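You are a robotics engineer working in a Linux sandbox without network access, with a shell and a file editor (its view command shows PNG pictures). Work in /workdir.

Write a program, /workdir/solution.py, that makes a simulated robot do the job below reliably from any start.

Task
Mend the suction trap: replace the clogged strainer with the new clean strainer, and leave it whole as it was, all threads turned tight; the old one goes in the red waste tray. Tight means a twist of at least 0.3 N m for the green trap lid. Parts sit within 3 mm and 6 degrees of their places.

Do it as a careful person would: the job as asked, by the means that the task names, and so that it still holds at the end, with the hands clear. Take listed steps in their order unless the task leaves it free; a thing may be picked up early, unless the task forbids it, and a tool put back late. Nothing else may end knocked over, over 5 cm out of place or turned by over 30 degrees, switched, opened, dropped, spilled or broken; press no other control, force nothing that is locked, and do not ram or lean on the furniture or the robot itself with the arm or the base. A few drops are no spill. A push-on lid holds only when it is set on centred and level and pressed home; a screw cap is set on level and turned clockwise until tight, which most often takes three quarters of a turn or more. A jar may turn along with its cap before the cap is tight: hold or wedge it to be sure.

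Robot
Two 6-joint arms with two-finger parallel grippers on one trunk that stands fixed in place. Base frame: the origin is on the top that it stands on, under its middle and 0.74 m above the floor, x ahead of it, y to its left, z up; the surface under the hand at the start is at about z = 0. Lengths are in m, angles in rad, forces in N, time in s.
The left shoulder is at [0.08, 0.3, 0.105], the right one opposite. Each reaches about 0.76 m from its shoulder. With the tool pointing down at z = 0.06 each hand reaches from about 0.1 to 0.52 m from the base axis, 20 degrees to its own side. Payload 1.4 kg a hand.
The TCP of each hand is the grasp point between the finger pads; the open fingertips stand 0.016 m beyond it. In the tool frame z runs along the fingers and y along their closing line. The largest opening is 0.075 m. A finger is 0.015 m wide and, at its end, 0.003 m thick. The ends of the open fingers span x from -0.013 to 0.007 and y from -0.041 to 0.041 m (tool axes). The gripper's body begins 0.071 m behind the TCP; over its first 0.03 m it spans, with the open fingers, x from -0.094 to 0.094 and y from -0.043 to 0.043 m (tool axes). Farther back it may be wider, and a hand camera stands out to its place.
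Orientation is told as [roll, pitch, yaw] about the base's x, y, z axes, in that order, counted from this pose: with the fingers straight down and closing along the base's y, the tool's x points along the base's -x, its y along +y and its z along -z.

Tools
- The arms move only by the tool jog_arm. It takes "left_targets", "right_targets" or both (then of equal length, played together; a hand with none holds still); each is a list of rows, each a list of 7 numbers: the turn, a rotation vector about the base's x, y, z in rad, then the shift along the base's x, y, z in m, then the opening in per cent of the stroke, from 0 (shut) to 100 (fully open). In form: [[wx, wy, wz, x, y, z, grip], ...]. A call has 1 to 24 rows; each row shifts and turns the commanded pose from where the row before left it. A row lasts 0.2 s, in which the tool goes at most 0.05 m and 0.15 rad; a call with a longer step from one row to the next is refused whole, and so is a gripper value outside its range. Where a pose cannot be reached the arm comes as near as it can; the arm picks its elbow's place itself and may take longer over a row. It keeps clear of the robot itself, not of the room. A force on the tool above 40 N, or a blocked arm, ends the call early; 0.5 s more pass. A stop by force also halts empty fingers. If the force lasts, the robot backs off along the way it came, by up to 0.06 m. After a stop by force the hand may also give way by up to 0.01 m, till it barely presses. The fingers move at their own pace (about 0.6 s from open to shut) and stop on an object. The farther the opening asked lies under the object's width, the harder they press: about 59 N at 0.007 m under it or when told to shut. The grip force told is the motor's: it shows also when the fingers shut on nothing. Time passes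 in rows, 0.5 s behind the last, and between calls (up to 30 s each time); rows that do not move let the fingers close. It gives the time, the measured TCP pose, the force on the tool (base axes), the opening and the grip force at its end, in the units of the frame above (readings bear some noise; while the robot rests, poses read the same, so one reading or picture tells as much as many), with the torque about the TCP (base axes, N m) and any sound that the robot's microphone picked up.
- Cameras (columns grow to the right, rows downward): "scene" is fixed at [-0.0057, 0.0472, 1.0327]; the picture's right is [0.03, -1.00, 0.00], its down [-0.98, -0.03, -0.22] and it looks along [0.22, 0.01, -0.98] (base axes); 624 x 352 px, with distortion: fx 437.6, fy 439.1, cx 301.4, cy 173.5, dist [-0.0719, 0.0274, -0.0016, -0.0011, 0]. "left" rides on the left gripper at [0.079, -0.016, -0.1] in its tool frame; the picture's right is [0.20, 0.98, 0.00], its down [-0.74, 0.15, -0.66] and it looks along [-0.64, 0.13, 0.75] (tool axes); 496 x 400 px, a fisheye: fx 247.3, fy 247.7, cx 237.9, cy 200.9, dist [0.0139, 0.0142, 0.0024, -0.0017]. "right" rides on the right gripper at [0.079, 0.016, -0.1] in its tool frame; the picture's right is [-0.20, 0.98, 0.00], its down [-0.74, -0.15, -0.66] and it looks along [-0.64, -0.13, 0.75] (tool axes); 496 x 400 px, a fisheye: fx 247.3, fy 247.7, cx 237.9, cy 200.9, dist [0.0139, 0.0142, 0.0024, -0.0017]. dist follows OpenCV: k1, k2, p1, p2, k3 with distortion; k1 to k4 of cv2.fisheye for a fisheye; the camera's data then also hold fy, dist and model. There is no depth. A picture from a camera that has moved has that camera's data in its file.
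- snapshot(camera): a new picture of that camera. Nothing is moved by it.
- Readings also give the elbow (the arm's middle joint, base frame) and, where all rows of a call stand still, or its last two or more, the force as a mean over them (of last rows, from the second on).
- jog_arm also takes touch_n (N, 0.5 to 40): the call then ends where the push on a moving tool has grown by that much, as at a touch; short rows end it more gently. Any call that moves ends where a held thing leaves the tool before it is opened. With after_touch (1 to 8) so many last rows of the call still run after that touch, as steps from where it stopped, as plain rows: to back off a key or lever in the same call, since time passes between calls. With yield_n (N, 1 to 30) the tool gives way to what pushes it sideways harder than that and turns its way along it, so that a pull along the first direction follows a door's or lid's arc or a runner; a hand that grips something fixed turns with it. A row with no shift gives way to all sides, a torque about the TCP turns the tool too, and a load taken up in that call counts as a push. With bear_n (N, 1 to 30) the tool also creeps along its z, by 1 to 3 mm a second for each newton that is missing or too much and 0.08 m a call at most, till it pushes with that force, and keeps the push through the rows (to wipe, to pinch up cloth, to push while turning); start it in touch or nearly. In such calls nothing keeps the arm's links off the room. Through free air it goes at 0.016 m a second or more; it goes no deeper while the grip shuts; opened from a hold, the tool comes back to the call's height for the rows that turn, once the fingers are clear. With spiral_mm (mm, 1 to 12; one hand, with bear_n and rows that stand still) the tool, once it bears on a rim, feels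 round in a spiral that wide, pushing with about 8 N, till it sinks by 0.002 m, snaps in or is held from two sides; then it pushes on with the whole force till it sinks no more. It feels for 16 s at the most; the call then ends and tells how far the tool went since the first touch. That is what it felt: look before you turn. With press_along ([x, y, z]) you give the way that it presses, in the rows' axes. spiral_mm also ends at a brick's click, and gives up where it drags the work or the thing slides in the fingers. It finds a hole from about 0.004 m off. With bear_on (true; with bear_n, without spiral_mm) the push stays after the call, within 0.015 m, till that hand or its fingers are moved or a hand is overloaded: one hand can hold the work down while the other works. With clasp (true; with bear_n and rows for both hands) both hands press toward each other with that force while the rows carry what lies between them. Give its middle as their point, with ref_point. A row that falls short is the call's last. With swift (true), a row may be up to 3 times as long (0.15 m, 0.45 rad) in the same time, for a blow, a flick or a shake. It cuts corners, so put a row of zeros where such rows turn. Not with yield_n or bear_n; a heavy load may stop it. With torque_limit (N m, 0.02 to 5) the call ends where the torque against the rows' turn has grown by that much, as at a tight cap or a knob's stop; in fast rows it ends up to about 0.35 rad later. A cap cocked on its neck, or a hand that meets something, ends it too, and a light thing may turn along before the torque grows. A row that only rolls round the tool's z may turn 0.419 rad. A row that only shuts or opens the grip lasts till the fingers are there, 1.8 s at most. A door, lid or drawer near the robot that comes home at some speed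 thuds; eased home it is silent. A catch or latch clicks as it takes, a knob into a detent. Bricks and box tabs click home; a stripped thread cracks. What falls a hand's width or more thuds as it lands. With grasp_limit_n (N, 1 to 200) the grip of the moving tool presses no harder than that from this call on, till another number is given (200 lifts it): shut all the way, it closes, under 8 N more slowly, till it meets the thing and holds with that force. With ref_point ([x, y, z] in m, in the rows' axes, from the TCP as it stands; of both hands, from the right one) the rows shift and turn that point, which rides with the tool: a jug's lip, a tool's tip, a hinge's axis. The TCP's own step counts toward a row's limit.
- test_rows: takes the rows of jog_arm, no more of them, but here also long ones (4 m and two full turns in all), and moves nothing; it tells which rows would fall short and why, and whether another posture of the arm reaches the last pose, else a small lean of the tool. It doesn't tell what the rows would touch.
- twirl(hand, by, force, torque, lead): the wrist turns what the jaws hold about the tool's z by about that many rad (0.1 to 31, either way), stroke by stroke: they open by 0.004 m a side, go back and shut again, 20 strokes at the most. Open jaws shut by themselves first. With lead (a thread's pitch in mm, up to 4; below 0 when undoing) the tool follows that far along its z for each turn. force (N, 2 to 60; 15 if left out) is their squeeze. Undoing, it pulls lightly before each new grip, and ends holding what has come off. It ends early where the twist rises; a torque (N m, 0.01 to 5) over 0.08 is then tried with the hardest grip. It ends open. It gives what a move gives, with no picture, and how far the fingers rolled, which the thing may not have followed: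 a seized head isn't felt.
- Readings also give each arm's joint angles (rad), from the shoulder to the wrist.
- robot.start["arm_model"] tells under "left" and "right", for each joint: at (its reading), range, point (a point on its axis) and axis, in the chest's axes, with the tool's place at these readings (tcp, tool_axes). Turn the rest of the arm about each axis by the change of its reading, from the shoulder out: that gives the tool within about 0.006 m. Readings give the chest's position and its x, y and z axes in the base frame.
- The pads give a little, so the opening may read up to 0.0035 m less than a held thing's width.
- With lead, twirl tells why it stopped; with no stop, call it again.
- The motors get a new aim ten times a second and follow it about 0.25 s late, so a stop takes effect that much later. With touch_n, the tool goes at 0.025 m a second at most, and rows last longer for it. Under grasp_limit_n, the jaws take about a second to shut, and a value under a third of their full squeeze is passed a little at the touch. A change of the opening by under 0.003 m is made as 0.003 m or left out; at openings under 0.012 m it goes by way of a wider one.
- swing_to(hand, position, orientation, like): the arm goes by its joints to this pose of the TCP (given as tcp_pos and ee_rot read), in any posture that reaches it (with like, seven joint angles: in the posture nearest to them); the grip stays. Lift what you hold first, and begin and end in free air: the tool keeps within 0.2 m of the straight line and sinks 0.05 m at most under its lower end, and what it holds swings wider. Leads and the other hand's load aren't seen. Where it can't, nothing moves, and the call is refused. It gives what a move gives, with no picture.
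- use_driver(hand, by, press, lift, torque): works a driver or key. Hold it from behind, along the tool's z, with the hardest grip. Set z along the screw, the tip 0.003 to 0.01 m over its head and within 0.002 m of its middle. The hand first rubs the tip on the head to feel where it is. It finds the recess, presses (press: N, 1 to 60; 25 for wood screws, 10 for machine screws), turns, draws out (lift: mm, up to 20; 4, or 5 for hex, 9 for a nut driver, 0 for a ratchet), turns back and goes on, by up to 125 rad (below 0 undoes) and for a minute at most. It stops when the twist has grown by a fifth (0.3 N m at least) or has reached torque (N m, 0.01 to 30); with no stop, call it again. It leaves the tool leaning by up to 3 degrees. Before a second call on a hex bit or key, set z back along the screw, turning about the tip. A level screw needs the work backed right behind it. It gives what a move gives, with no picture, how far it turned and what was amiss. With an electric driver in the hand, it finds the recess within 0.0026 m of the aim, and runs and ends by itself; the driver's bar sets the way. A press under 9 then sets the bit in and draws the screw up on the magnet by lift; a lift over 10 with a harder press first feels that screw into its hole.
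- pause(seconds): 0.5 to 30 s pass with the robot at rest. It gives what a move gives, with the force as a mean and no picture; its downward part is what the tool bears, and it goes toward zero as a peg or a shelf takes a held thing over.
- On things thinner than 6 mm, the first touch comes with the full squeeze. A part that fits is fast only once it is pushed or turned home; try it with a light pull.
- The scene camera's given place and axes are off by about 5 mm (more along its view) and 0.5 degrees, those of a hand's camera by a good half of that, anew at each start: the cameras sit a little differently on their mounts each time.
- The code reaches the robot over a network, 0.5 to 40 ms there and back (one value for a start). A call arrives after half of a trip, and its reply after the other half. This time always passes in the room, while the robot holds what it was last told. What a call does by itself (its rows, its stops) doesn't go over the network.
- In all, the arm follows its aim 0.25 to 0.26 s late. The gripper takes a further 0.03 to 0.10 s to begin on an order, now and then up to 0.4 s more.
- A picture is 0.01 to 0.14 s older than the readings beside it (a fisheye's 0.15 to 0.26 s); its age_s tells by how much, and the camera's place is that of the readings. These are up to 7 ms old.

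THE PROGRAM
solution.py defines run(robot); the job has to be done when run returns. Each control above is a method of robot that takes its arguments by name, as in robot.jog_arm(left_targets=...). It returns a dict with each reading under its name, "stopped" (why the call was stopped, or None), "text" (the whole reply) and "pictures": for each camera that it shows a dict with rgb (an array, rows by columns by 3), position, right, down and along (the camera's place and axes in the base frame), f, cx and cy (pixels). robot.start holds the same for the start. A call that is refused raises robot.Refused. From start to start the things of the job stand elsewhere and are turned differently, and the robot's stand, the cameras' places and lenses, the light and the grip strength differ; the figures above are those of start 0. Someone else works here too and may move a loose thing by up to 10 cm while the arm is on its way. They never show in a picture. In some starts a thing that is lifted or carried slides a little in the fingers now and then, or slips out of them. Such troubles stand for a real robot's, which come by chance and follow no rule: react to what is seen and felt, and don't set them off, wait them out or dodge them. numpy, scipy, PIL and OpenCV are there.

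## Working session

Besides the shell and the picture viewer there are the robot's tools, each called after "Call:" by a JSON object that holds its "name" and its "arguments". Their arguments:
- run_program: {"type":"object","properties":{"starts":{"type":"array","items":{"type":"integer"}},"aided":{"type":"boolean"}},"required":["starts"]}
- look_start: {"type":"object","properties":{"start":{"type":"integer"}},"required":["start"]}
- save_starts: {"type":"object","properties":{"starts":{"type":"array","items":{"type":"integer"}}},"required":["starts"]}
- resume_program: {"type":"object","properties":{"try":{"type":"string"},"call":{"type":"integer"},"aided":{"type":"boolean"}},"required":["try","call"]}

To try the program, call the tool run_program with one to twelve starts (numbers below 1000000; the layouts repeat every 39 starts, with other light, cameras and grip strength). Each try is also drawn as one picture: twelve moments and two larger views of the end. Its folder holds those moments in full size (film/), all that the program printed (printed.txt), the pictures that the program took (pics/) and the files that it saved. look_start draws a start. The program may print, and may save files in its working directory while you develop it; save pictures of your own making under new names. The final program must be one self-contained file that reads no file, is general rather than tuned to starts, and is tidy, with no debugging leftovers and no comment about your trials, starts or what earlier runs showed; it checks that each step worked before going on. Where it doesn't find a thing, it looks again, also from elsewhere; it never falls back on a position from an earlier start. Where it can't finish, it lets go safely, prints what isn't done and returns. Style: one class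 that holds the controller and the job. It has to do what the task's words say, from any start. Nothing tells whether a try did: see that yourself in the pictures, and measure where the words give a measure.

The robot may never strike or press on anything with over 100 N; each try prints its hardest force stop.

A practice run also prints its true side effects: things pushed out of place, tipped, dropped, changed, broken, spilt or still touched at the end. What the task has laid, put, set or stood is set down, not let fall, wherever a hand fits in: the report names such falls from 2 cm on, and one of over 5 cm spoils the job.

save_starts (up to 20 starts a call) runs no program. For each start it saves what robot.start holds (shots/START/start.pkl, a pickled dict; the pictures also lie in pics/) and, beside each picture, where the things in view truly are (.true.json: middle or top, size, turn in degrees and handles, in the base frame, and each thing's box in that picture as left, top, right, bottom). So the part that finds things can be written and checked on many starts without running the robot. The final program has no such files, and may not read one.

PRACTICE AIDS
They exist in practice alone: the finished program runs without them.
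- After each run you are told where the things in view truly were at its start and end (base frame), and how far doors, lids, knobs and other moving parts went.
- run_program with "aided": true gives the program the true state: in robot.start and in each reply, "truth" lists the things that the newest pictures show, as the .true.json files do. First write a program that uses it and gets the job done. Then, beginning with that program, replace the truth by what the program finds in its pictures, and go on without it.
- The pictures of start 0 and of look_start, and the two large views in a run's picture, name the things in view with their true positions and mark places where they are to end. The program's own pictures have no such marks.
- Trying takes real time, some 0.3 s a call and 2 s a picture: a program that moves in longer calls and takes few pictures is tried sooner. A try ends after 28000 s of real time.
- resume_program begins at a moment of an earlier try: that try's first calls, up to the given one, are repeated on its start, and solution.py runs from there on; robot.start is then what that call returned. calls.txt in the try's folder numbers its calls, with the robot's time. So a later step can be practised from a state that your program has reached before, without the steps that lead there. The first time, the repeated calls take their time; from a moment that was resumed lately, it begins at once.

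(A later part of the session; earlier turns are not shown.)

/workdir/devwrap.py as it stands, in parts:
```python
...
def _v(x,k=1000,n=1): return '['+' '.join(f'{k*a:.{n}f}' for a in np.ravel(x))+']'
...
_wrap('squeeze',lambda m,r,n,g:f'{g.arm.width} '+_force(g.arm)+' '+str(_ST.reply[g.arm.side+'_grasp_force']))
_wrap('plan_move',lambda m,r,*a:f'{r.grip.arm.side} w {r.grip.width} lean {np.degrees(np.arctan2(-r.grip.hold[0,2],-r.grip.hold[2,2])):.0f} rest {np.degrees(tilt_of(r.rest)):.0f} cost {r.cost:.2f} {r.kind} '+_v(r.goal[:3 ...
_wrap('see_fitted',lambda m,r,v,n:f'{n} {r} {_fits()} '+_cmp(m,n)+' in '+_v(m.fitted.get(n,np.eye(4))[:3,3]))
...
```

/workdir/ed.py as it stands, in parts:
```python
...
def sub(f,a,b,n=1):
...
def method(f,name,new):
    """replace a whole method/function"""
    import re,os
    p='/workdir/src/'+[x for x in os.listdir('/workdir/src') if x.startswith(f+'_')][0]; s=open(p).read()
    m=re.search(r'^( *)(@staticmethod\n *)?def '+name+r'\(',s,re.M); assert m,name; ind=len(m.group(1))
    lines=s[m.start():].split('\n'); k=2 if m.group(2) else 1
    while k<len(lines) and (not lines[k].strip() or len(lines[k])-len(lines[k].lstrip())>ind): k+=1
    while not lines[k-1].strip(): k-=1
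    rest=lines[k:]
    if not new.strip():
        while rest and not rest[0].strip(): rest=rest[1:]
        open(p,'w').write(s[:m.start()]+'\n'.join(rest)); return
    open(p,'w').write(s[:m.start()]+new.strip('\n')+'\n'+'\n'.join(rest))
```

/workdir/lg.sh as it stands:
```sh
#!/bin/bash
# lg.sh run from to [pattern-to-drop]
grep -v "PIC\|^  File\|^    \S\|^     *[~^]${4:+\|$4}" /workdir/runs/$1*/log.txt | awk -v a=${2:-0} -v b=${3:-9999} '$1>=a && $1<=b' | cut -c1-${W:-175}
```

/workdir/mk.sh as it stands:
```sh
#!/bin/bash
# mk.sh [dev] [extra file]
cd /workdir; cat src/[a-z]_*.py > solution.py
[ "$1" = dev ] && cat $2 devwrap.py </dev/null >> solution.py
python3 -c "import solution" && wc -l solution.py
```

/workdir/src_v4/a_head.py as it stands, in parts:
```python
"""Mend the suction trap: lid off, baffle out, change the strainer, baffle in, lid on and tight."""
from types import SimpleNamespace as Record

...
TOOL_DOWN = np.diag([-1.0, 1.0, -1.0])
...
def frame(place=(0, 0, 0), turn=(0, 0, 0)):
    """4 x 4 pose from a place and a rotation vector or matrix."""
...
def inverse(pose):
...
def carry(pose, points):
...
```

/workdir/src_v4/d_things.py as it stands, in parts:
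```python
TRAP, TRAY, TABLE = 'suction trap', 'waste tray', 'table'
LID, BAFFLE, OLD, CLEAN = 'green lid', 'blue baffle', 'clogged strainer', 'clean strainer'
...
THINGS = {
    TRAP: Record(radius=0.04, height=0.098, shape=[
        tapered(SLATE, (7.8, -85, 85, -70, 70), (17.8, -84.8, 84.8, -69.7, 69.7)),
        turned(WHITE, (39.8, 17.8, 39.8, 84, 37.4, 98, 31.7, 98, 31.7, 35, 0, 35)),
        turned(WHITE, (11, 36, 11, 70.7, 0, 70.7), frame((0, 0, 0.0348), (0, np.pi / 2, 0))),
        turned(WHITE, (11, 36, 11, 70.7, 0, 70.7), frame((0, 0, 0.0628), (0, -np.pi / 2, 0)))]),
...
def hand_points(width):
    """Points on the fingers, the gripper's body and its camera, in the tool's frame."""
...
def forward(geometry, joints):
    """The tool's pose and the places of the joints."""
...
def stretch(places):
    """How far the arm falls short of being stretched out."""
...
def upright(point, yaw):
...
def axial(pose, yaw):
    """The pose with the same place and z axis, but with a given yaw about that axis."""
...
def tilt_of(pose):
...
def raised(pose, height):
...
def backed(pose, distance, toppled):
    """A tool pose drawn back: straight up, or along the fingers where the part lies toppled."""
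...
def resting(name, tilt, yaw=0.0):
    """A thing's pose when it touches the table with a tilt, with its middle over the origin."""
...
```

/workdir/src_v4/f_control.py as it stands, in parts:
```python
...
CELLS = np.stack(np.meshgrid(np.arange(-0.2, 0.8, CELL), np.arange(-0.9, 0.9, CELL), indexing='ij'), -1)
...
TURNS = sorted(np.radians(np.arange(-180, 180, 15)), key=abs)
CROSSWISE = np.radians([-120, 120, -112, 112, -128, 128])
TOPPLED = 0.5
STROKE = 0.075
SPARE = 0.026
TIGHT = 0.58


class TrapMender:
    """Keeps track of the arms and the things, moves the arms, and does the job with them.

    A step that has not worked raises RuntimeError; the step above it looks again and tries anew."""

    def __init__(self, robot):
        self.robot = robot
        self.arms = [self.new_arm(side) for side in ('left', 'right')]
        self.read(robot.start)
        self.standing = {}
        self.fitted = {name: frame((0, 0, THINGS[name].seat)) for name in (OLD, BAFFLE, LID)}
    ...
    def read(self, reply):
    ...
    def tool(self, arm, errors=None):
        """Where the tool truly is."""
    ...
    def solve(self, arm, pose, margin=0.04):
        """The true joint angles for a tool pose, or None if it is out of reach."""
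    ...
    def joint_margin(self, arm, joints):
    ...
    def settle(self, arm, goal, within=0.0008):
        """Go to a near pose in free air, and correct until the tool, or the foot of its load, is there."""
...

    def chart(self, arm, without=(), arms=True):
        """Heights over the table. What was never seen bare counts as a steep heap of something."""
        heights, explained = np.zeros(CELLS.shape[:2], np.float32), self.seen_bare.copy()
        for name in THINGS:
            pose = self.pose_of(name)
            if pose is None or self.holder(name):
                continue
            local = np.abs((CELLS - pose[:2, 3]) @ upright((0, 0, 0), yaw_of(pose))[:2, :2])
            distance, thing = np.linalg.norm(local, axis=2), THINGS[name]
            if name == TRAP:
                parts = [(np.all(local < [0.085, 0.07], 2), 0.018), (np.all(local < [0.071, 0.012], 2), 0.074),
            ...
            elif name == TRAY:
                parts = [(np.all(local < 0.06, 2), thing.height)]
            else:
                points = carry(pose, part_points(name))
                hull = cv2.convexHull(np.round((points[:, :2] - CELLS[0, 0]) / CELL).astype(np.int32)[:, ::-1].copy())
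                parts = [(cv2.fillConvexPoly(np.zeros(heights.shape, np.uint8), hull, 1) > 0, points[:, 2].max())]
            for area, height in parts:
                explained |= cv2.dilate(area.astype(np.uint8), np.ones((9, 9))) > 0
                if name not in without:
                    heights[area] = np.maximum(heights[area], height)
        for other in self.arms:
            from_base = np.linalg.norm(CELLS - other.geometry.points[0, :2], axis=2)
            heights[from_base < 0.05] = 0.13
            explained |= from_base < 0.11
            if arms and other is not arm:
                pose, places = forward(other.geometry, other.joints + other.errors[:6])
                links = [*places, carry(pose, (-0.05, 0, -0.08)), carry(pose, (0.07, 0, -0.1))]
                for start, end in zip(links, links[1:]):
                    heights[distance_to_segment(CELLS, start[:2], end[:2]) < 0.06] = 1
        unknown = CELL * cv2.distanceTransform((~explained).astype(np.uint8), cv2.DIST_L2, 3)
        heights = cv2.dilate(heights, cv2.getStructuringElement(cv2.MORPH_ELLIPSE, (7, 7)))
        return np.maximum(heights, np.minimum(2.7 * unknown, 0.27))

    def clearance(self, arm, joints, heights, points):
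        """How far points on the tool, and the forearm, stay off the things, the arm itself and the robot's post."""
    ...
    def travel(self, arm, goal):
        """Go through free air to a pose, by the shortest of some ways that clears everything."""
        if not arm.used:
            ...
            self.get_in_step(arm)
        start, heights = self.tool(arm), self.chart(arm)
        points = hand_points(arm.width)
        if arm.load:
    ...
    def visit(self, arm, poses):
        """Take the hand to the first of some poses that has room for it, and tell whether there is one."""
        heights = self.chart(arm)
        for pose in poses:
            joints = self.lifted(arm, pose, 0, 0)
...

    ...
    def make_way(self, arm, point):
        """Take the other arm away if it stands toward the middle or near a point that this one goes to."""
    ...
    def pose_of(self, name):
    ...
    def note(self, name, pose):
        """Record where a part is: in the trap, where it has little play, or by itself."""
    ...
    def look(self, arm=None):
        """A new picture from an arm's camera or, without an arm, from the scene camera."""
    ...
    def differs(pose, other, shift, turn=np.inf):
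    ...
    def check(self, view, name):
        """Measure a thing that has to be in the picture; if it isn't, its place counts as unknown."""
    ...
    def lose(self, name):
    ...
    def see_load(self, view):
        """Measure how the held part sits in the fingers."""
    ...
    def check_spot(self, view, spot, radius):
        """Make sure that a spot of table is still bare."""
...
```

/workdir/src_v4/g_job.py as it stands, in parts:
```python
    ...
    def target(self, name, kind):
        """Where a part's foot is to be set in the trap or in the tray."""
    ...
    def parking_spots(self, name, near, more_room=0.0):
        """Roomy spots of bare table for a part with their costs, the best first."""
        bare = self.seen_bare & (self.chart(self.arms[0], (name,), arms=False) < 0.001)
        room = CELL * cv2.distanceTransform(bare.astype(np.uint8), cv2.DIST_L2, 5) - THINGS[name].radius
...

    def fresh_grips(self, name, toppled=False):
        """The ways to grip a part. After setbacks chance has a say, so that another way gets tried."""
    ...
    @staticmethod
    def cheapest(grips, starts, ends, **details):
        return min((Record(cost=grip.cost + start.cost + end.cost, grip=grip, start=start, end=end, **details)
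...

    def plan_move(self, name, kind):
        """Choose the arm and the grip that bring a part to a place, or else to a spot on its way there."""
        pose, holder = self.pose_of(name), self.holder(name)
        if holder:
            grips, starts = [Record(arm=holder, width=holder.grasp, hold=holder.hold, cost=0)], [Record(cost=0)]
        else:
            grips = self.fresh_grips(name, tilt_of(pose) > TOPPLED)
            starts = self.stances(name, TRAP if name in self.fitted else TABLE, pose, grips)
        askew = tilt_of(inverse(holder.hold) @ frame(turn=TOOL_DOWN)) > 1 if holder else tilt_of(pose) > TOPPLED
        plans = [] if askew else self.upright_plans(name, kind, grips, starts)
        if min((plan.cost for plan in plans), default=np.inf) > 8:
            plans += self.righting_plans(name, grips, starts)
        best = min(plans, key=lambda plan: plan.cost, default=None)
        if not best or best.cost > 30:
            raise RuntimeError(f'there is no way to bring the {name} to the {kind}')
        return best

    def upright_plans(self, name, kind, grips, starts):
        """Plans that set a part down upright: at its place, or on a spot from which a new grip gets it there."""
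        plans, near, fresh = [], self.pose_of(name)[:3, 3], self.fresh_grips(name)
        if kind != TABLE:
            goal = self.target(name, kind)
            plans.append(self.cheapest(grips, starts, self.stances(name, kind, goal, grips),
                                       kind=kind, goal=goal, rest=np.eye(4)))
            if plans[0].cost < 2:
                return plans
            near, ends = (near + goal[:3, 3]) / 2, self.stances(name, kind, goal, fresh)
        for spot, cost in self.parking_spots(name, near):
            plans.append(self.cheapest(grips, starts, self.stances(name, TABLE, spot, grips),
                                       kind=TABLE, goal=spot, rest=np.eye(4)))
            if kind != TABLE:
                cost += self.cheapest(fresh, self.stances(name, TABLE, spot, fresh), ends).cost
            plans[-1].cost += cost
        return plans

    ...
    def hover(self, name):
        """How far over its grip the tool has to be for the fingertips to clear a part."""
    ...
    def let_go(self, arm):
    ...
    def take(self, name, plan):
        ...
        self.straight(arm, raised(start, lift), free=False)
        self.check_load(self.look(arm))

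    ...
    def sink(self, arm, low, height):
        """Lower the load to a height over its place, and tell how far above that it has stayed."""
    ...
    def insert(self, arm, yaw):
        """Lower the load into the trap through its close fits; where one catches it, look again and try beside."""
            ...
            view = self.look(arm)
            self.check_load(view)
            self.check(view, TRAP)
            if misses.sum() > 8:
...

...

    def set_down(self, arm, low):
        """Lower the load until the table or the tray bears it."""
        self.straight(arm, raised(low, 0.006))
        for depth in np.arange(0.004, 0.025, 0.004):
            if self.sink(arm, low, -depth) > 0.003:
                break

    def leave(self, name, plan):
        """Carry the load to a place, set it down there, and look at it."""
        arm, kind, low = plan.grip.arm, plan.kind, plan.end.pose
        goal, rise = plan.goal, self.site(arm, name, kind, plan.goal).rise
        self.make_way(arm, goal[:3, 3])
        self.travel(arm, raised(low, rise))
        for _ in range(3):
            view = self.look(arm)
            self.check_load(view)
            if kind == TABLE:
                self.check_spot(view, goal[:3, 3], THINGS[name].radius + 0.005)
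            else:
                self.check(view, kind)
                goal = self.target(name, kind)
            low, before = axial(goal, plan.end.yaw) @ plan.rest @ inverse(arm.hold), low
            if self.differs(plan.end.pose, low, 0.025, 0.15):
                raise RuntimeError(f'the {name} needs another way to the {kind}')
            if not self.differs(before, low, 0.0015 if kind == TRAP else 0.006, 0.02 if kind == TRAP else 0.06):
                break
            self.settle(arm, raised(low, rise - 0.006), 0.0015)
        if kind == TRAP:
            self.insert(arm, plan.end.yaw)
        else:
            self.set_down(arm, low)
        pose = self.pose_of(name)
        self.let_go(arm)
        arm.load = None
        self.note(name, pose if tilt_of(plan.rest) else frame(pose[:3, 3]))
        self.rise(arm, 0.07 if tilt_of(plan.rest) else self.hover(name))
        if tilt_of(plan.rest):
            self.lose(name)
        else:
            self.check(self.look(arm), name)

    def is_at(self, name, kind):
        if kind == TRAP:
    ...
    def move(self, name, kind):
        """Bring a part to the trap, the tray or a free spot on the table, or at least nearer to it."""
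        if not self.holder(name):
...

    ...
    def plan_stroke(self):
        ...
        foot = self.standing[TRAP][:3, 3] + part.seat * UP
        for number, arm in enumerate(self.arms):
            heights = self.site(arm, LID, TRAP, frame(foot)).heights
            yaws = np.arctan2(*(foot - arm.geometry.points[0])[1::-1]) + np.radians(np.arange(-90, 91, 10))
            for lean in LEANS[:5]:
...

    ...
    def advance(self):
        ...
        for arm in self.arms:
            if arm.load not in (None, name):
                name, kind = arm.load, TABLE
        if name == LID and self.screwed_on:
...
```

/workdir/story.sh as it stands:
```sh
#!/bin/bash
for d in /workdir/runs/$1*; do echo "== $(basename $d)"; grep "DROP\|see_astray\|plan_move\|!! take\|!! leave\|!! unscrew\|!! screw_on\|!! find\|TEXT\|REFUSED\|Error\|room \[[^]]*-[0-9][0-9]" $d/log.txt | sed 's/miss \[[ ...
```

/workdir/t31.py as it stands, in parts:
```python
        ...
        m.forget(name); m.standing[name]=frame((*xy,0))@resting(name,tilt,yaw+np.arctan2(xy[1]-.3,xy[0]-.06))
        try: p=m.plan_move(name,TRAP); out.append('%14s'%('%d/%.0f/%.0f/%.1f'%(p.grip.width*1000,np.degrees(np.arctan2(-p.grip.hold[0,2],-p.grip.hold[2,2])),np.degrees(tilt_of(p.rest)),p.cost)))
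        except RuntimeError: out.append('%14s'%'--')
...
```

```bash
cd /workdir && cat > p1.py <<'EOF'
from ed import *
# chart no longer needs an arm unless the other arm is to count
sub('f','''    def chart(self, arm, without=(), arms=True):
        """Heights over the table. What was never seen bare counts as a steep heap of something."""
''','''    def chart(self, without=None, mover=None):
        """Heights over the table. What was never seen bare counts as a steep heap, the mover's partner as a wall."""
''')
sub('f','if name not in without:\n                    heights[area]','if name != without:\n                    heights[area]')
sub('f','if arms and other is not arm:','if mover and other is not mover:')
sub('f','start, heights = self.tool(arm), self.chart(arm)','start, heights = self.tool(arm), self.chart(mover=arm)')
sub('f','        heights = self.chart(arm)\n','        heights = self.chart(mover=arm)\n')
method('f','site','')
method('f','stance','''
    def stance(self, grip, site, turns):
        """The site with the best yaw about the part's own axis for a grip, and the cost of going down onto it."""
        arm, hold = grip.arm, grip.hold @ inverse(site.rest)
        radial = np.arctan2(*(site.goal[:3, 3] - arm.geometry.points[0])[1::-1])
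        points, best = hand_points(grip.width + SPARE), Record(cost=np.inf, yaw=radial)
        tips, body = points[points[:, 2] > -0.02], points[points[:, 2] < -0.02]
        for turn in turns:
            low = axial(site.goal, radial + turn) @ inverse(hold)
            cost = 6 * abs(low[2, 1]) * np.sin(tilt_of(site.goal)) + 500 * max(0.002 - carry(low, tips)[:, 2].min(), 0)
            for pose in (backed(low, site.rise, tilt_of(site.goal) > TOPPLED), low):
                joints = self.solve(arm, pose, 0.05) if cost < best.cost else None
                if joints is None:
                    break
                room = self.clearance(arm, joints, site.heights, body)
                cost += 0.08 * joints[5] ** 2 + 8 * max(0.12 - self.joint_margin(arm, joints), 0)
                cost += 100 * max(0.03 - stretch(forward(arm.geometry, joints)[1]), 0)
                cost += 20 * max(0.025 - room, 0) + 200 * max(0.005 - room, 0)
            else:
                if cost < best.cost:
                    best = Record(cost=cost, yaw=radial + turn, pose=low)
        return Record(**vars(site), **vars(best))
''')
sub('g',"self.chart(self.arms[0], (name,), arms=False)","self.chart(name)")
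sub('g',"""        for number, arm in enumerate(self.arms):
            heights = self.site(arm, LID, TRAP, frame(foot)).heights
""","""        heights = self.chart(LID)
        for number, arm in enumerate(self.arms):
""")
method('g','stances','''
    def stances(self, name, kind, goal, grips, rest=np.eye(4), turns=TURNS, trouble=0.0):
        """The best stance at a place for each of some grips; the part is to have the pose 'rest' there."""
        part = THINGS[name]
        rise = max(part.entry - part.seat + 0.014, 0.045) if kind == TRAP else 0.1 if tilt_of(goal) > TOPPLED else 0.05
        site = Record(kind=kind, goal=goal, rest=rest, rise=rise, trouble=trouble, heights=self.chart(name))
        return [self.stance(grip, site, turns) for grip in grips]
''')
method('g','cheapest','''
    @staticmethod
    def cheapest(grips, starts, ends):
        plans = [Record(cost=grip.cost + start.cost + end.cost + end.trouble, grip=grip, start=start, end=end)
                 for grip, start, end in zip(grips, starts, ends)]
        return min(plans, key=cost_of, default=Record(cost=np.inf))
''')
method('g','plan_move','''
    def plan_move(self, name, kind):
        """Choose the arm and the grip that bring a part to a place, or else to a spot on its way there."""
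        pose, holder = self.pose_of(name), self.holder(name)
        if holder:
            grips, starts = [Record(arm=holder, width=holder.grasp, hold=holder.hold, cost=0)], [Record(cost=0)]
        else:
            grips = self.fresh_grips(name, tilt_of(pose) > TOPPLED)
            grips, starts = affordable(grips, self.stances(name, TRAP if name in self.fitted else TABLE, pose, grips))
        askew = tilt_of(inverse(holder.hold) @ frame(turn=TOOL_DOWN)) > 1 if holder else tilt_of(pose) > TOPPLED
        best = Record(cost=np.inf)
        for planner in (self.upright_plans, self.settling_plans, self.laying_plans)[askew:]:
            if best.cost > 8:
                best = min([best, *planner(name, kind, grips, starts)], key=cost_of)
        if best.cost > 30:
            raise RuntimeError(f'there is no way to bring the {name} to the {kind}')
        return best
''')
method('g','upright_plans','''
    def upright_plans(self, name, kind, grips, starts):
        """Plans that set a part down upright: at its place, or on a spot from which a new grip gets it there."""
        plans, near, fresh = [], self.pose_of(name)[:3, 3], self.fresh_grips(name)
        if kind != TABLE:
            goal = self.target(name, kind)
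            plans.append(self.cheapest(grips, starts, self.stances(name, kind, goal, grips)))
            if plans[0].cost < 2:
                return plans
            near, ends = (near + goal[:3, 3]) / 2, self.stances(name, kind, goal, fresh)
        for spot, cost in self.parking_spots(name, near):
            if kind != TABLE:
                cost += self.cheapest(fresh, self.stances(name, TABLE, spot, fresh), ends).cost
            plans.append(self.cheapest(grips, starts, self.stances(name, TABLE, spot, grips, trouble=cost)))
        return plans
''')
method('g','righting_plans','''
    def settling_stances(self, name, grips):
        """For each grip, the best stance that leaves a part on a spot so near to upright that it settles."""
        choices = [self.stances(name, TABLE, spot, grips, resting(name, tilt), trouble=0.5 * cost + 2 * abs(tilt))
                   for spot, cost in self.parking_spots(name, self.pose_of(name)[:3, 3], 0.03)[:5]
                   for tilt in np.linspace(-1, 1, 7) * THINGS[name].rights_itself]
        return [min(ends, key=lambda end: end.cost + end.trouble) for ends in zip(*choices)]

    def settling_plans(self, name, kind, grips, starts):
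        return [self.cheapest(grips, starts, self.settling_stances(name, grips))]

    def laying_plans(self, name, kind, grips, starts):
        """Plans that lay a toppled part down again, so that a new grip can set it upright."""
        fresh, tilt, plans = self.fresh_grips(name, True), THINGS[name].rests[0], []
        fresh, ends = affordable(fresh, self.settling_stances(name, fresh))
        for spot, cost in self.parking_spots(name, self.pose_of(name)[:3, 3], 0.03):
            for rest, turn in product((resting(name, tilt), resting(name, -tilt)), TURNS):
                plan = self.cheapest(grips, starts, self.stances(name, TABLE, spot, grips, rest, [turn], 0.5 * cost))
                if plan.cost < 10:
                    laid = [axial(spot, plan.end.yaw + error) @ rest for error in (-0.15, 0.15)]
                    plan.cost += 2 + max(self.cheapest(fresh, self.stances(name, TABLE, pose, fresh), ends).cost
                                         for pose in laid)
                    plans.append(plan)
            if any(plan.cost < 10 for plan in plans):
                break
        return plans
''')
sub('a','from types import','from itertools import product\nfrom types import')
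sub('f',"CROSSWISE = np.radians([-120, 120, -112, 112, -128, 128])\n","")
sub('f','''TIGHT = 0.58

''','''TIGHT = 0.58


def cost_of(choice):
    return choice.cost


def affordable(grips, stances):
    """Those grips, and their stances, that can be done at all."""
    keep = [k for k, stance in enumerate(stances) if stance.cost < 20]
    return [grips[k] for k in keep], [stances[k] for k in keep]

''')
method('g','leave','''
    def leave(self, name, plan):
        """Carry the load to a place, set it down there, and look at it."""
        arm, end = plan.grip.arm, plan.end
        kind, goal, low = end.kind, end.goal, end.pose
        self.make_way(arm, goal[:3, 3])
        self.travel(arm, raised(low, end.rise))
        for _ in range(3):
            view = self.look(arm)
            self.check_load(view, kind == TRAP)
            if kind == TABLE:
                self.check_spot(view, goal[:3, 3], THINGS[name].radius + 0.005)
            else:
                self.check(view, kind)
                goal = self.target(name, kind)
            low, before = axial(goal, end.yaw) @ end.rest @ inverse(arm.hold), low
            if self.differs(end.pose, low, 0.025, 0.15):
                raise RuntimeError(f'the {name} needs another way to the {kind}')
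            if not self.differs(before, low, *((0.0015, 0.02) if kind == TRAP else (0.006, 0.06))):
                break
            self.settle(arm, raised(low, end.rise - 0.006), 0.0015)
        if kind == TRAP:
            self.insert(arm, end.yaw)
        else:
            self.set_down(arm, low)
        pose, tilted = self.pose_of(name), tilt_of(end.rest) > 0
        self.let_go(arm)
        arm.load = None
        self.note(name, pose if tilted else frame(pose[:3, 3]))
        self.rise(arm, 0.07 if tilted else self.hover(name))
        if tilted:
            self.lose(name)
        else:
            self.check(self.look(arm), name)
''')
method('g','check_load','''
    def check_load(self, view, exactly=False):
        """Make sure that the load is still held and, if it has to be known exactly, that it is seen there."""
        if not self.grips(view.arm):
            raise RuntimeError(f'the {view.arm.load} has slipped from the fingers')
        if not self.see_load(view) and exactly:
            raise RuntimeError(f'the {view.arm.load} is not seen in the fingers')
''')
sub('g','''            self.check_load(view)
            self.check(view, TRAP)''','''            self.check_load(view, True)
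            self.check(view, TRAP)''')
method('g','set_down','''
    def set_down(self, arm, low):
        """Lower the load until the table or the tray bears it."""
        if self.sink(arm, low, 0.006) > 0.012:
            self.seen_bare[np.linalg.norm(CELLS - self.pose_of(arm.load)[:2, 3], axis=2) < 0.02] = False
            raise RuntimeError(f'the {arm.load} does not come down to its spot')
        for depth in np.arange(0.004, 0.025, 0.004):
            if self.sink(arm, low, -depth) > 0.003:
                break
''')
sub('g','''            if arm.load not in (None, name):
''','''            if arm.load and (arm.load != name or self.setbacks > 2):
''')
sub('g','''"""Bring a part to the trap, the tray or a free spot on the table, or at least nearer to it."""''','''"""Bring a part to the trap, the tray or a free spot on the table, or one step of the way there."""''')
s=open('devwrap.py').read()
s=s.replace("tilt_of(r.rest)","tilt_of(r.end.rest)").replace("{r.kind} '+_v(r.goal","{r.end.kind} '+_v(r.end.goal")
open('devwrap.py','w').write(s)
EOF
python3 p1.py && sed -i 's/^CROSSWISE=.*//; s/tilt_of(p.rest)/tilt_of(p.end.rest)/' t31.py && python3 t31.py 2>&1 | tail -22
```

```text
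Traceback (most recent call last):
  File "/workdir/t31.py", line 13, in <module>
    try: p=m.plan_move(name,TRAP); out.append('%14s'%('%d/%.0f/%.0f/%.1f'%(p.grip.width*1000,np.degrees(np.arctan2(-p.grip.hold[0,2],-p.grip.hold[2,2])),np.degrees(tilt_of(p.end.rest)),p.cost)))
           ~~~~~~~~~~~^^^^^^^^^^^
  File "<string>", line 756, in plan_move
TypeError: slice indices must be integers or None or have an __index__ method
```

```bash
cd /workdir && python3 - <<'EOF'
from ed import *
sub('g','[askew:]','[int(askew):]')
EOF
python3 t31.py 2>&1 | tail -22
```

```text
Still running in the background as job /tmp/bash_jobs.1000/8189d359e151 (pid 7989).
```

```bash
cat /tmp/bash_jobs.1000/8189d359e151/stdout
```

```text
green 2.3 r0.40  6/155/132/7.7 6/-150/132/9.5 6/-132/132/7.2   44/88/32/5.0   44/88/32/2.3  44/88/32/11.7             -- 13.0s
green 2.3 r0.29  6/155/132/6.9  6/155/132/7.1 6/-132/132/6.3   44/88/32/5.3   44/88/32/2.3 6/-132/132/5.9             -- 10.2s
green 2.3 r0.17             -- 6/-150/132/7.2 6/-132/132/7.0   44/88/32/6.9   44/88/32/2.4 6/-132/132/6.4 6/-132/132/6.5 10.4s
green 3.14 r0.40 6/-132/132/6.0 11.0s
green 3.14 r0.29 6/-132/132/5.6 12.1s
green 3.14 r0.17 6/-150/132/6.2 12.9s
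blue  2.11 r0.40 60/125/121/6.8 60/125/121/6.9 60/-125/121/6.9   60/80/36/4.2  60/-80/36/2.8  60/-80/36/2.8  60/-80/36/2.6 5.1s
blue  2.11 r0.29 60/125/121/6.1 60/125/121/6.2  60/100/54/5.3  60/100/54/3.0   60/80/36/2.6  60/-80/36/2.5  60/-80/36/2.9 4.0s
blue  2.11 r0.17 60/125/121/9.6 60/125/121/8.7  60/100/54/5.9  60/100/54/3.5   60/80/36/2.8 60/-100/54/5.2 60/-125/121/6.5 5.1s
blue  3.14 r0.40 60/-125/121/6.5 10.6s
blue  3.14 r0.29 60/-125/121/6.2 11.5s
blue  3.14 r0.17 60/-160/121/7.1 11.4s
clean 1.57 r0.40  60/100/90/4.9   14/90/26/3.1    14/75/9/3.2    14/75/9/1.5    14/60/0/0.9   14/-45/0/0.8   14/-45/0/0.4 3.1s
clean 1.57 r0.29   14/90/26/1.2   14/90/26/1.6   14/90/26/1.9    14/60/0/1.0    14/45/0/1.2   14/-45/0/0.9  60/-70/26/1.7 1.9s
clean 1.57 r0.17   14/90/26/1.4   14/90/26/2.3   14/90/26/2.0    14/60/0/2.1    14/60/0/1.9 60/-100/90/4.9 60/-70/26/13.2 5.6s
clean 2.27 r0.40 60/130/90/11.8  60/130/90/6.3 60/-130/90/6.4 60/-100/90/6.0   14/90/26/5.5  60/-70/17/5.6  60/-70/17/5.2 9.9s
clean 2.27 r0.29  60/130/90/4.1  60/130/90/4.4  60/130/90/5.0   14/90/26/6.2   14/90/26/6.0  60/-70/26/5.7 60/-100/90/3.3 6.3s
clean 2.27 r0.17  60/130/90/5.0  60/130/90/5.2  60/130/90/5.5   14/90/26/7.8   14/90/26/6.9 60/-100/90/4.3 60/-130/90/5.4 7.5s
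```

```bash
cd /workdir && ./mk.sh dev dropper.py
```

```text
1928 solution.py
```

Call:
{"name": "run_program", "arguments": {"starts": [14,21,29], "aided": true}}

```text
start 14: the program ran to its end; ended at 707 s after 437 calls; force stops 0; side effects: none; picture: runs/029_start14/film.png
truly, at the start (base frame, m): suction trap middle [0.404, 0.321, 0.049], turned -70.0 degrees; clean strainer middle [0.366, 0.512, 0.04], turned 120.0 degrees; green trap lid middle [0.404, 0.321, 0.107], turned -70.0 degrees; large steel cassette middle [0.31, -0.36, 0.018], turned -90.0 degrees; large cassette lid middle [0.437, -0.36, 0.125], turned to 112.0 degrees (shut 0.0, open 112.0); blue mirror middle [0.327, -0.137, 0.019], turned -90.0 degrees; black spatula middle [0.295, -0.136, 0.019], turned -90.0 degrees; purple burnisher middle [0.263, -0.132, 0.019], turned -90.0 degrees; green plugger middle [0.359, -0.132, 0.019], turned -90.0 degrees; instrument rest middle [0.31, -0.118, 0.01], turned -90.0 degrees; red scaler middle [0.231, -0.132, 0.019], turned -90.0 degrees; yellow probe middle [0.391, -0.132, 0.019], turned -90.0 degrees; red waste tray middle [0.22, 0.09, 0.014], turned -95.0 degrees; leaflet middle [0.63, 0.428, 0.133], turned -94.0 degrees; leaflet middle [0.624, -0.03, 0.133], turned -90.0 degrees
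truly, at the end (base frame, m): suction trap middle [0.404, 0.321, 0.049], turned -70.0 degrees; green trap lid middle [0.404, 0.321, 0.107], turned -77.0 degrees; clogged strainer middle [0.219, 0.091, 0.044], turned -83.0 degrees; red waste tray top [0.22, 0.09, 0.004], turned -95.0 degrees; large steel cassette middle [0.31, -0.36, 0.018], turned -90.0 degrees; large cassette lid middle [0.437, -0.36, 0.125], turned to 112.0 degrees (shut 0.0, open 112.0); blue mirror middle [0.327, -0.137, 0.019], turned -90.0 degrees; black spatula middle [0.295, -0.136, 0.019], turned -90.0 degrees; purple burnisher middle [0.263, -0.132, 0.019], turned -90.0 degrees; green plugger middle [0.359, -0.132, 0.019], turned -90.0 degrees; instrument rest middle [0.31, -0.118, 0.01], turned -90.0 degrees; red scaler middle [0.231, -0.132, 0.019], turned -90.0 degrees; yellow probe middle [0.391, -0.132, 0.019], turned -90.0 degrees; red waste tray middle [0.22, 0.09, 0.014], turned -95.0 degrees; leaflet middle [0.63, 0.428, 0.133], turned -94.0 degrees; leaflet middle [0.624, -0.03, 0.133], turned -90.0 degrees
truly, parts that move: large cassette lid turns from 0 (shut) to 112 (open) degrees: 112 at the start, 112 to 112 on the way, 112 at the end
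Setback: dropped.
Setback: dropped.
The trap is mended.
calls 437 pics 72 clock 707.1 cpu 40

start 21: the program ran to its end; ended at 766 s after 447 calls; force stops 0; side effects: none; picture: runs/029_start21/film.png
truly, at the start (base frame, m): suction trap middle [0.341, 0.086, 0.049], turned -94.0 degrees; clean strainer middle [0.289, 0.234, 0.04], turned -13.0 degrees; green trap lid middle [0.341, 0.086, 0.107], turned -94.0 degrees; red waste tray top [0.26, -0.175, 0.004], turned -102.0 degrees; yellow probe middle [0.391, -0.382, 0.019], turned -90.0 degrees; green plugger middle [0.359, -0.382, 0.019], turned -90.0 degrees; blue mirror middle [0.327, -0.387, 0.019], turned -90.0 degrees; instrument rest middle [0.31, -0.368, 0.01], turned -90.0 degrees; black spatula middle [0.295, -0.386, 0.019], turned -90.0 degrees; purple burnisher middle [0.263, -0.382, 0.019], turned -90.0 degrees; red scaler middle [0.231, -0.382, 0.019], turned -90.0 degrees; red waste tray middle [0.26, -0.175, 0.014], turned -102.0 degrees; leaflet middle [0.624, -0.28, 0.133], turned -90.0 degrees; leaflet middle [0.631, 0.169, 0.133], turned -88.0 degrees; large cassette lid middle [0.437, -0.61, 0.125], turned to 112.0 degrees (shut 0.0, open 112.0); large steel cassette middle [0.31, -0.61, 0.018], turned -90.0 degrees
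truly, at the end (base frame, m): suction trap middle [0.341, 0.086, 0.049], turned -94.0 degrees; green trap lid middle [0.341, 0.086, 0.107], turned 80.0 degrees; clogged strainer middle [0.262, -0.187, 0.044], turned 31.0 degrees; red waste tray top [0.258, -0.182, 0.004], turned -107.0 degrees; purple burnisher middle [0.263, -0.382, 0.019], turned -90.0 degrees; red scaler middle [0.231, -0.382, 0.019], turned -90.0 degrees; black spatula middle [0.295, -0.386, 0.019], turned -90.0 degrees; blue mirror middle [0.327, -0.387, 0.019], turned -90.0 degrees; instrument rest middle [0.31, -0.368, 0.01], turned -90.0 degrees; green plugger middle [0.359, -0.382, 0.019], turned -90.0 degrees; yellow probe middle [0.391, -0.382, 0.019], turned -90.0 degrees; large steel cassette middle [0.31, -0.61, 0.018], turned -90.0 degrees; large cassette lid middle [0.437, -0.61, 0.125], turned to 112.0 degrees (shut 0.0, open 112.0); red waste tray middle [0.258, -0.182, 0.014], turned -107.0 degrees; leaflet middle [0.624, -0.28, 0.133], turned -90.0 degrees; leaflet middle [0.631, 0.169, 0.133], turned -88.0 degrees
truly, parts that move: large cassette lid turns from 0 (shut) to 112 (open) degrees: 112 at the start, 112 to 112 on the way, 112 at the end
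Setback: dropped.
Setback: dropped.
Setback: the clean strainer is elsewhere than planned.
Setback: the green lid is elsewhere than planned.
The trap is mended.
calls 447 pics 73 clock 766.3 cpu 68

start 29: the program ran to its end; ended at 708 s after 433 calls; force stops 0; side effects: none; picture: runs/029_start29/film.png
truly, at the start (base frame, m): suction trap middle [0.332, 0.041, 0.049], turned -78.0 degrees; clean strainer middle [0.224, 0.212, 0.04], turned 67.0 degrees; green trap lid middle [0.332, 0.041, 0.107], turned -78.0 degrees; red waste tray top [0.304, -0.167, 0.004], turned -90.0 degrees; yellow probe middle [0.391, -0.382, 0.019], turned -90.0 degrees; green plugger middle [0.359, -0.382, 0.019], turned -90.0 degrees; blue mirror middle [0.327, -0.387, 0.019], turned -90.0 degrees; instrument rest middle [0.31, -0.368, 0.01], turned -90.0 degrees; black spatula middle [0.295, -0.386, 0.019], turned -90.0 degrees; purple burnisher middle [0.263, -0.382, 0.019], turned -90.0 degrees; red waste tray middle [0.304, -0.167, 0.014], turned -90.0 degrees; red scaler middle [0.231, -0.382, 0.019], turned -90.0 degrees; leaflet middle [0.624, -0.28, 0.133], turned -90.0 degrees; leaflet middle [0.596, 0.163, 0.133], turned -88.0 degrees; large cassette lid middle [0.437, -0.61, 0.125], turned to 112.0 degrees (shut 0.0, open 112.0); large steel cassette middle [0.31, -0.61, 0.018], turned -90.0 degrees
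truly, at the end (base frame, m): suction trap middle [0.332, 0.041, 0.049], turned -78.0 degrees; green trap lid middle [0.332, 0.041, 0.107], turned -42.0 degrees; clogged strainer middle [0.307, -0.173, 0.044], turned -97.0 degrees; red waste tray top [0.304, -0.167, 0.004], turned -90.0 degrees; red scaler middle [0.231, -0.382, 0.019], turned -90.0 degrees; purple burnisher middle [0.263, -0.382, 0.019], turned -90.0 degrees; black spatula middle [0.295, -0.386, 0.019], turned -90.0 degrees; blue mirror middle [0.327, -0.387, 0.019], turned -90.0 degrees; instrument rest middle [0.31, -0.368, 0.01], turned -90.0 degrees; large steel cassette middle [0.31, -0.61, 0.018], turned -90.0 degrees; green plugger middle [0.359, -0.382, 0.019], turned -90.0 degrees; yellow probe middle [0.391, -0.382, 0.019], turned -90.0 degrees; large cassette lid middle [0.437, -0.61, 0.125], turned to 112.0 degrees (shut 0.0, open 112.0); red waste tray middle [0.304, -0.167, 0.014], turned -90.0 degrees; leaflet middle [0.596, 0.163, 0.133], turned -88.0 degrees
truly, parts that move: large cassette lid turns from 0 (shut) to 112 (open) degrees: 112 at the start, 112 to 112 on the way, 112 at the end
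Setback: dropped.
Setback: dropped.
The trap is mended.
calls 433 pics 69 clock 708.1 cpu 33
```

```bash
cd /workdir && ls runs | tail -4 && ./story.sh 029 | grep -v "P w 0.0[0-9]* lean [0-9]* rest 0 cost [01]\."
```

```text
028_start9
029_start14
029_start21
029_start29
== 029_start14
94  DROP green lid [311 281 130]
95  TEXT None ['heard: thud']
96  !! leave dropped
99  see_astray green lid True at [309 282 17] tilt 19.6 tt 15
139  DROP clogged strainer [286 134 87]
141  !! leave dropped
145  see_astray clogged strainer False -
150  see_astray clogged strainer True at [492 40 31] tilt 90.0 tt 90
150  P w 0.014 lean 90 rest 26 cost 3.29 table [420 25 0]
179  see_astray clogged strainer True at [407 47 1] tilt 0.0 tt 0
== 029_start21
92  DROP green lid [276 109 163]
94  !! leave dropped
97  see_astray green lid True at [71 72 17] tilt 22.0 tt 0
136  DROP clogged strainer [340 -25 110]
137  TEXT None ['heard: thud']
138  !! leave dropped
141  see_astray clogged strainer True at [342 -42 31] tilt 90.0 tt 90
141  P right w 0.014 lean 60 rest 0 cost 2.55 table [440 -105 0]
208  !! take the clean strainer is elsewhere than planned
281  !! take the green lid is elsewhere than planned
282  P w 0.044 lean 36 rest 0 cost 8.73 suction trap [345 83 91]
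284  travel to [69 63 83] room [27.1 -10.8 -10.8]
300  travel to [343 84 181] room [-11.4 -11.4 18.4]
== 029_start29
139  DROP blue baffle [274 28 152]
141  !! leave dropped
144  see_astray blue baffle True at [140 -4 1] tilt 0.0 tt 0
184  DROP clean strainer [292 79 133]
186  !! leave dropped
189  see_astray clean strainer True at [232 54 27] tilt 90.0 tt 90
189  P w 0.06 lean -70 rest 17 cost 2.81 table [150 130 0]
221  see_astray clean strainer True at [172 150 -1] tilt 0.0 tt 0
```

```bash
cd /workdir && ls runs/027_start14/st | sort -n | awk '{printf "%s ", $1}' | sed 's/.pkl//g' | cut -c150-420; echo; ./lg.sh 027_start14 322 330 | cut -c1-140
```

```text
91 194 197 200 205 208 211 215 217 220 227 230 236 238 241 245 250 252 258 259 263 267 276 278 282 293 294 297 301 305 309 311 313 326 327 330 333 336 341 344 350 352 355 357 360 366 368 371 377 379 382 384 387 396 398 401 407 409 412 414 417 422 424 430 432 435 437 440 

 322  624.0    sink -2 above 3.1 xy [-0.5 -0.8] F[3 1 7] M[0.03 -0.11 0.00]
 326  628.5   see_trap True 0.96/0.81/0.81 at [407 322 0] tilt 0.0 err [3.2 1.1 0.0] ttilt 0 yaw -69.3/-70.0
 326  628.5   see_fitted blue baffle True 0.89/0.85/0.92 at [407 322 87] tilt 0.8 err [0.9 1.0 2.3] ttilt 0 rel [-2.3 -0.2 2.3] in [0.1 -0.1
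 327  628.5 see waste tray False 0.96/0.88/0.17 at [222 89 -1] tilt 0.0 err [1.7 -1.3 -0.6] ttilt 0 rel [-1.4 -2.4 -0.6]
 327  628.5 see clogged strainer False x at [220 91 5] tilt 0.0 err [2.4 -0.1 0.6] ttilt 0 rel [-0.7 -1.2 0.6]
 327  628.5 move green lid suction trap
 327  628.5  plan_move left w 0.006 lean -132 rest 132 cost 10.43 table [425 100 0]
 327  628.5  take green lid 
 329  636.7   travel left to [398 144 114] miss [-1.1 0.5 -3.2 -0.3 1.3 -0.7] room [19.4 19.4 22.4]
 330  636.7   see green lid True 0.95/0.95/1.00 at [492 174 46] tilt 179.9 err [3.6 1.3 2.7] ttilt 180 rel [0.4 0.1 2.7]
```

```bash
cd /workdir && python3 res.py 027_start14 327 'm.survey=lambda:None; m.mend()'
```

```text
1919 solution.py
resume 027_start14 326
```

Call:
{"name": "resume_program", "arguments": {"try": "027_start14", "call": 326, "aided": true}}

```text
start 14: the program ran to its end; ended at 1032 s after 223 calls; force stops 0; side effects: none; picture: runs/030_start14/film.png
truly, at the start (base frame, m): suction trap middle [0.404, 0.321, 0.049], turned -70.0 degrees; clean strainer middle [0.366, 0.512, 0.04], turned 120.0 degrees; green trap lid middle [0.404, 0.321, 0.107], turned -70.0 degrees; large steel cassette middle [0.31, -0.36, 0.018], turned -90.0 degrees; large cassette lid middle [0.437, -0.36, 0.125], turned to 112.0 degrees (shut 0.0, open 112.0); blue mirror middle [0.327, -0.137, 0.019], turned -90.0 degrees; black spatula middle [0.295, -0.136, 0.019], turned -90.0 degrees; purple burnisher middle [0.263, -0.132, 0.019], turned -90.0 degrees; green plugger middle [0.359, -0.132, 0.019], turned -90.0 degrees; instrument rest middle [0.31, -0.118, 0.01], turned -90.0 degrees; red scaler middle [0.231, -0.132, 0.019], turned -90.0 degrees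; yellow probe middle [0.391, -0.132, 0.019], turned -90.0 degrees; red waste tray middle [0.22, 0.09, 0.014], turned -95.0 degrees; leaflet middle [0.63, 0.428, 0.133], turned -94.0 degrees; leaflet middle [0.624, -0.03, 0.133], turned -90.0 degrees
truly, at the end (base frame, m): suction trap middle [0.405, 0.321, 0.049], turned -70.0 degrees; green trap lid middle [0.405, 0.321, 0.107], turned -89.0 degrees; clogged strainer middle [0.218, 0.091, 0.044], turned 66.0 degrees; red waste tray top [0.22, 0.09, 0.004], turned -95.0 degrees; large steel cassette middle [0.311, -0.36, 0.018], turned -90.0 degrees; large cassette lid middle [0.438, -0.36, 0.125], turned to 112.0 degrees (shut 0.0, open 112.0); purple burnisher middle [0.263, -0.132, 0.019], turned -90.0 degrees; red scaler middle [0.231, -0.132, 0.019], turned -90.0 degrees; blue mirror middle [0.327, -0.137, 0.019], turned -90.0 degrees; black spatula middle [0.295, -0.136, 0.019], turned -90.0 degrees; instrument rest middle [0.31, -0.118, 0.01], turned -90.0 degrees; green plugger middle [0.359, -0.132, 0.019], turned -90.0 degrees; yellow probe middle [0.391, -0.132, 0.019], turned -90.0 degrees; red waste tray middle [0.22, 0.09, 0.014], turned -95.0 degrees; leaflet middle [0.63, 0.428, 0.133], turned -94.0 degrees
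truly, parts that move: large cassette lid turns from 0 (shut) to 112 (open) degrees: 112 at the start, 112 to 112 on the way, 112 at the end
The trap is mended.
calls 549 pics 29 clock 1032.0 cpu 39
```

```bash
cd /workdir && ./story.sh 030 | head -20
```

```text
== 030_start14
327  P w 0.006 lean 155 rest 132 cost 7.96 table [425 100 0]
355  see_astray green lid True at [420 64 47] tilt 131.8 tt 132
355  P right w 0.044 lean 88 rest 32 cost 3.11 table [420 65 0]
361  TEXT None ['the right forearm leant on something, up to 4 N']
363  TEXT None ['the right forearm leant on something, up to 5 N']
364  TEXT None ['the right forearm leant on something, up to 4 N']
366  TEXT None ['the right forearm leant on something, up to 5 N']
378  P right w 0.044 lean 89 rest 32 cost 1.48 table [420 60 0]
392  see_astray green lid True at [414 50 0] tilt 0.0 tt 0
392  P w 0.044 lean 12 rest 0 cost 0.31 suction trap [404 318 91]
```

View /workdir/runs/030_start14/film.png

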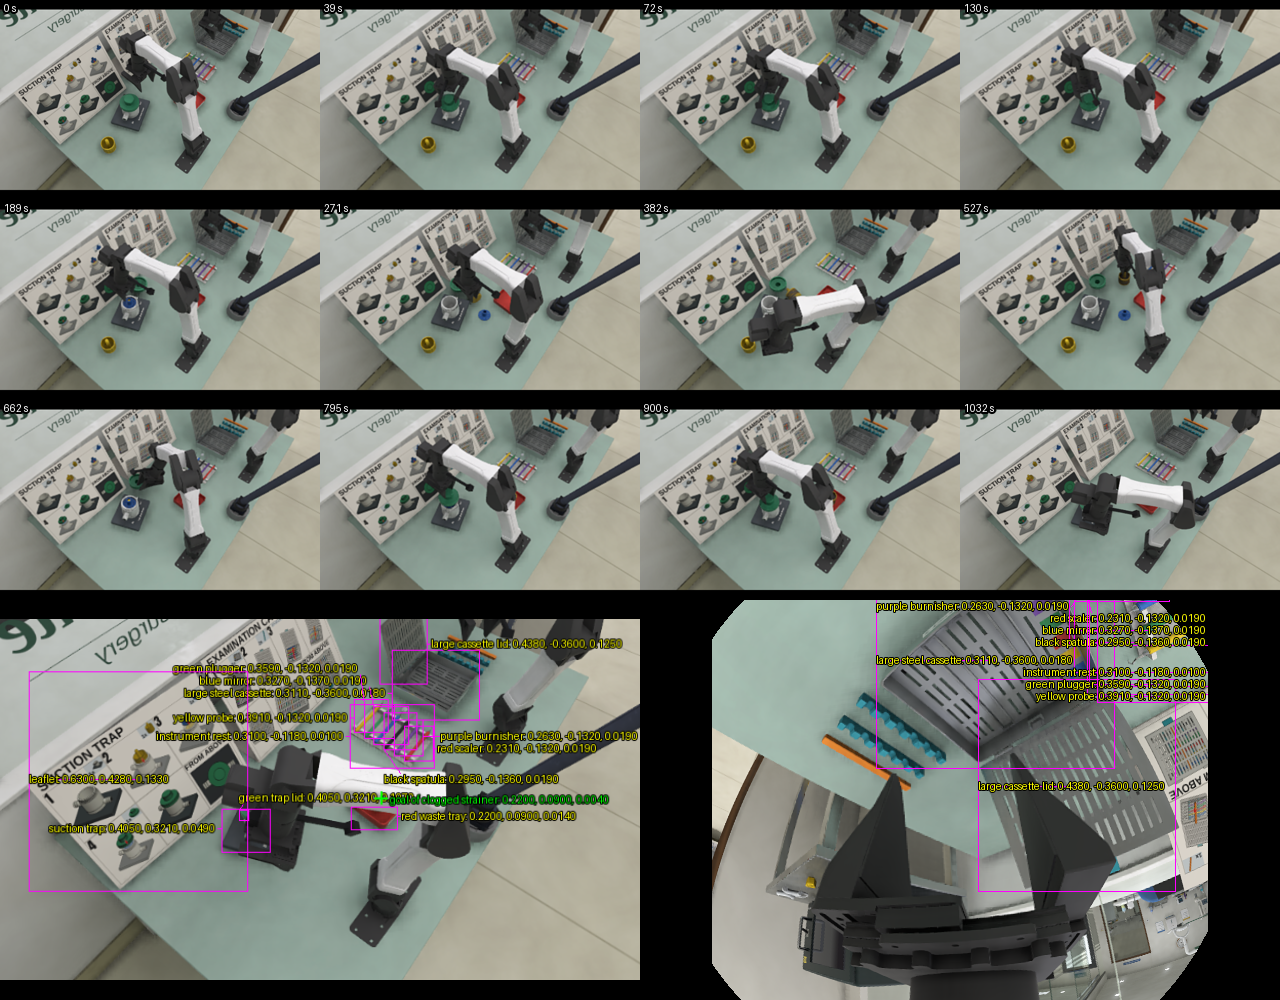

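```bash
cd /workdir && W=170 ./lg.sh 030 355 380 | head -32; cat > t40.py <<'EOF'
from replay import *
import glob
for c in sorted(int(os.path.basename(x)[:-4]) for x in glob.glob('runs/030_start14/st/*.pkl')):
    if 355<c<380:
        d=pickle.load(open(f'runs/030_start14/st/{c}.pkl','rb')); a=d['arms'][1]
        p,pl=forward(a.geometry,a.joints+a.errors[:6]); print(c,np.round(a.joints,2),np.round(pl[2:]*1000).astype(int).tolist(),np.round(p[:3,3]*1000))
EOF
python3 t40.py; ls runs/030_start14/film
```

```text
 355  693.6  see_trap True x 0.59/0.79/0.29 (7) at [406 319 0] tilt 0.0 err [1.8 -2.4 0.0] ttilt 0 yaw -69.2/-70.0
 355  693.6  see green lid True 0.83/0.98/1.00 0.98/0.97/1.00 (40) at [420 64 47] tilt 131.8 err [0.8 3.5 1.8] ttilt 132 rel [-1.1 6.0 1.8]
 355  693.6  see_astray green lid True  at [420 64 47] tilt 131.8 err [0.8 3.5 1.8] ttilt 132 rel [-1.1 6.0 1.8]
 355  693.6 move green lid suction trap
 355  693.6  plan_move right w 0.044 lean 88 rest 32 cost 3.11 table [420 65 0]
 355  693.6  take green lid 
 355  693.6   withdraw left
 356  703.7    travel left to [243 404 190] miss [-0.9 1.2 -3.1 -1.2 20.5 -12.6] room [77.2 59.3 60.4]
 359  711.4   travel right to [455 -22 98] miss [-3.1 0.5 -4.3 3.9 29.7 -0.8] room [52.8 35.2 60.5]
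 360  711.4   see green lid True 0.86/0.96/1.00 at [422 64 45] tilt 131.8 err [3.9 3.4 -0.6] ttilt 132 rel [2.0 5.8 -0.6]
 361  714.1   TEXT None ['the right forearm leant on something, up to 4 N']
 363  716.4   TEXT None ['the right forearm leant on something, up to 5 N']
 364  717.6   TEXT None ['the right forearm leant on something, up to 4 N']
 364  717.6   settle [1.9 -0.5 -0.4 -0.1 -4.6 -2.8]
 365  717.6   see green lid True 0.90/0.97/1.00 at [421 63 46] tilt 131.8 err [2.3 3.2 0.3] ttilt 132 rel [0.4 5.6 0.3]
 366  719.1   TEXT None ['the right forearm leant on something, up to 5 N']
 367  720.5   settle [-1.3 0.1 0.2 2.4 -3.5 3.3]
 369  722.6   see green lid True 0.85/0.98/0.92 at [421 63 45] tilt 131.8 err [2.4 3.2 -0.1] ttilt 132 rel [0.6 5.6 -0.1]
 374  728.6   settle [-1.7 -0.1 -0.5 -4.5 9.2 -1.6]
 376  731.3   squeeze 0.0432 F[6 2 -1] M[-0.12 -0.13 0.07] 34.7
 378  733.2   see_load True 0.89/0.98/0.87 at [420 62 67] tilt 133.2 err [1.9 2.1 0.9] ttilt 132 rel [0.1 4.6 0.9] grip [-8.5 0.2 1.1] axis [-57.3 -0.5]
 378  733.2  plan_move right w 0.044 lean 89 rest 32 cost 1.48 table [420 60 0]
 378  733.2  leave green lid 
360 [0.29 0.87 0.96 1.36 0.77 1.4 ] [[271, -228, 275], [513, -157, 267], [548, -147, 191], [502, -135, 167]] [457. -22. 102.]
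365 [0.36 0.97 0.95 1.31 0.76 1.43] [[283, -207, 253], [517, -120, 222], [548, -108, 145], [501, -100, 123]] [447.  10.  59.]
369 [0.44 0.97 1.08 1.11 0.76 1.52] [[275, -191, 253], [497, -89, 190], [532, -73, 115], [485, -68, 91]] [431.  42.  27.]
378 [0.44 0.96 1.01 1.21 0.76 1.51] [[274, -192, 255], [500, -88, 210], [533, -72, 135], [486, -67, 111]] [430.  42.  47.]
00_0s.png
01_39s.png
02_72s.png
03_130s.png
04_189s.png
05_271s.png
06_382s.png
07_527s.png
08_662s.png
09_795s.png
10_900s.png
11_1032s.png
```

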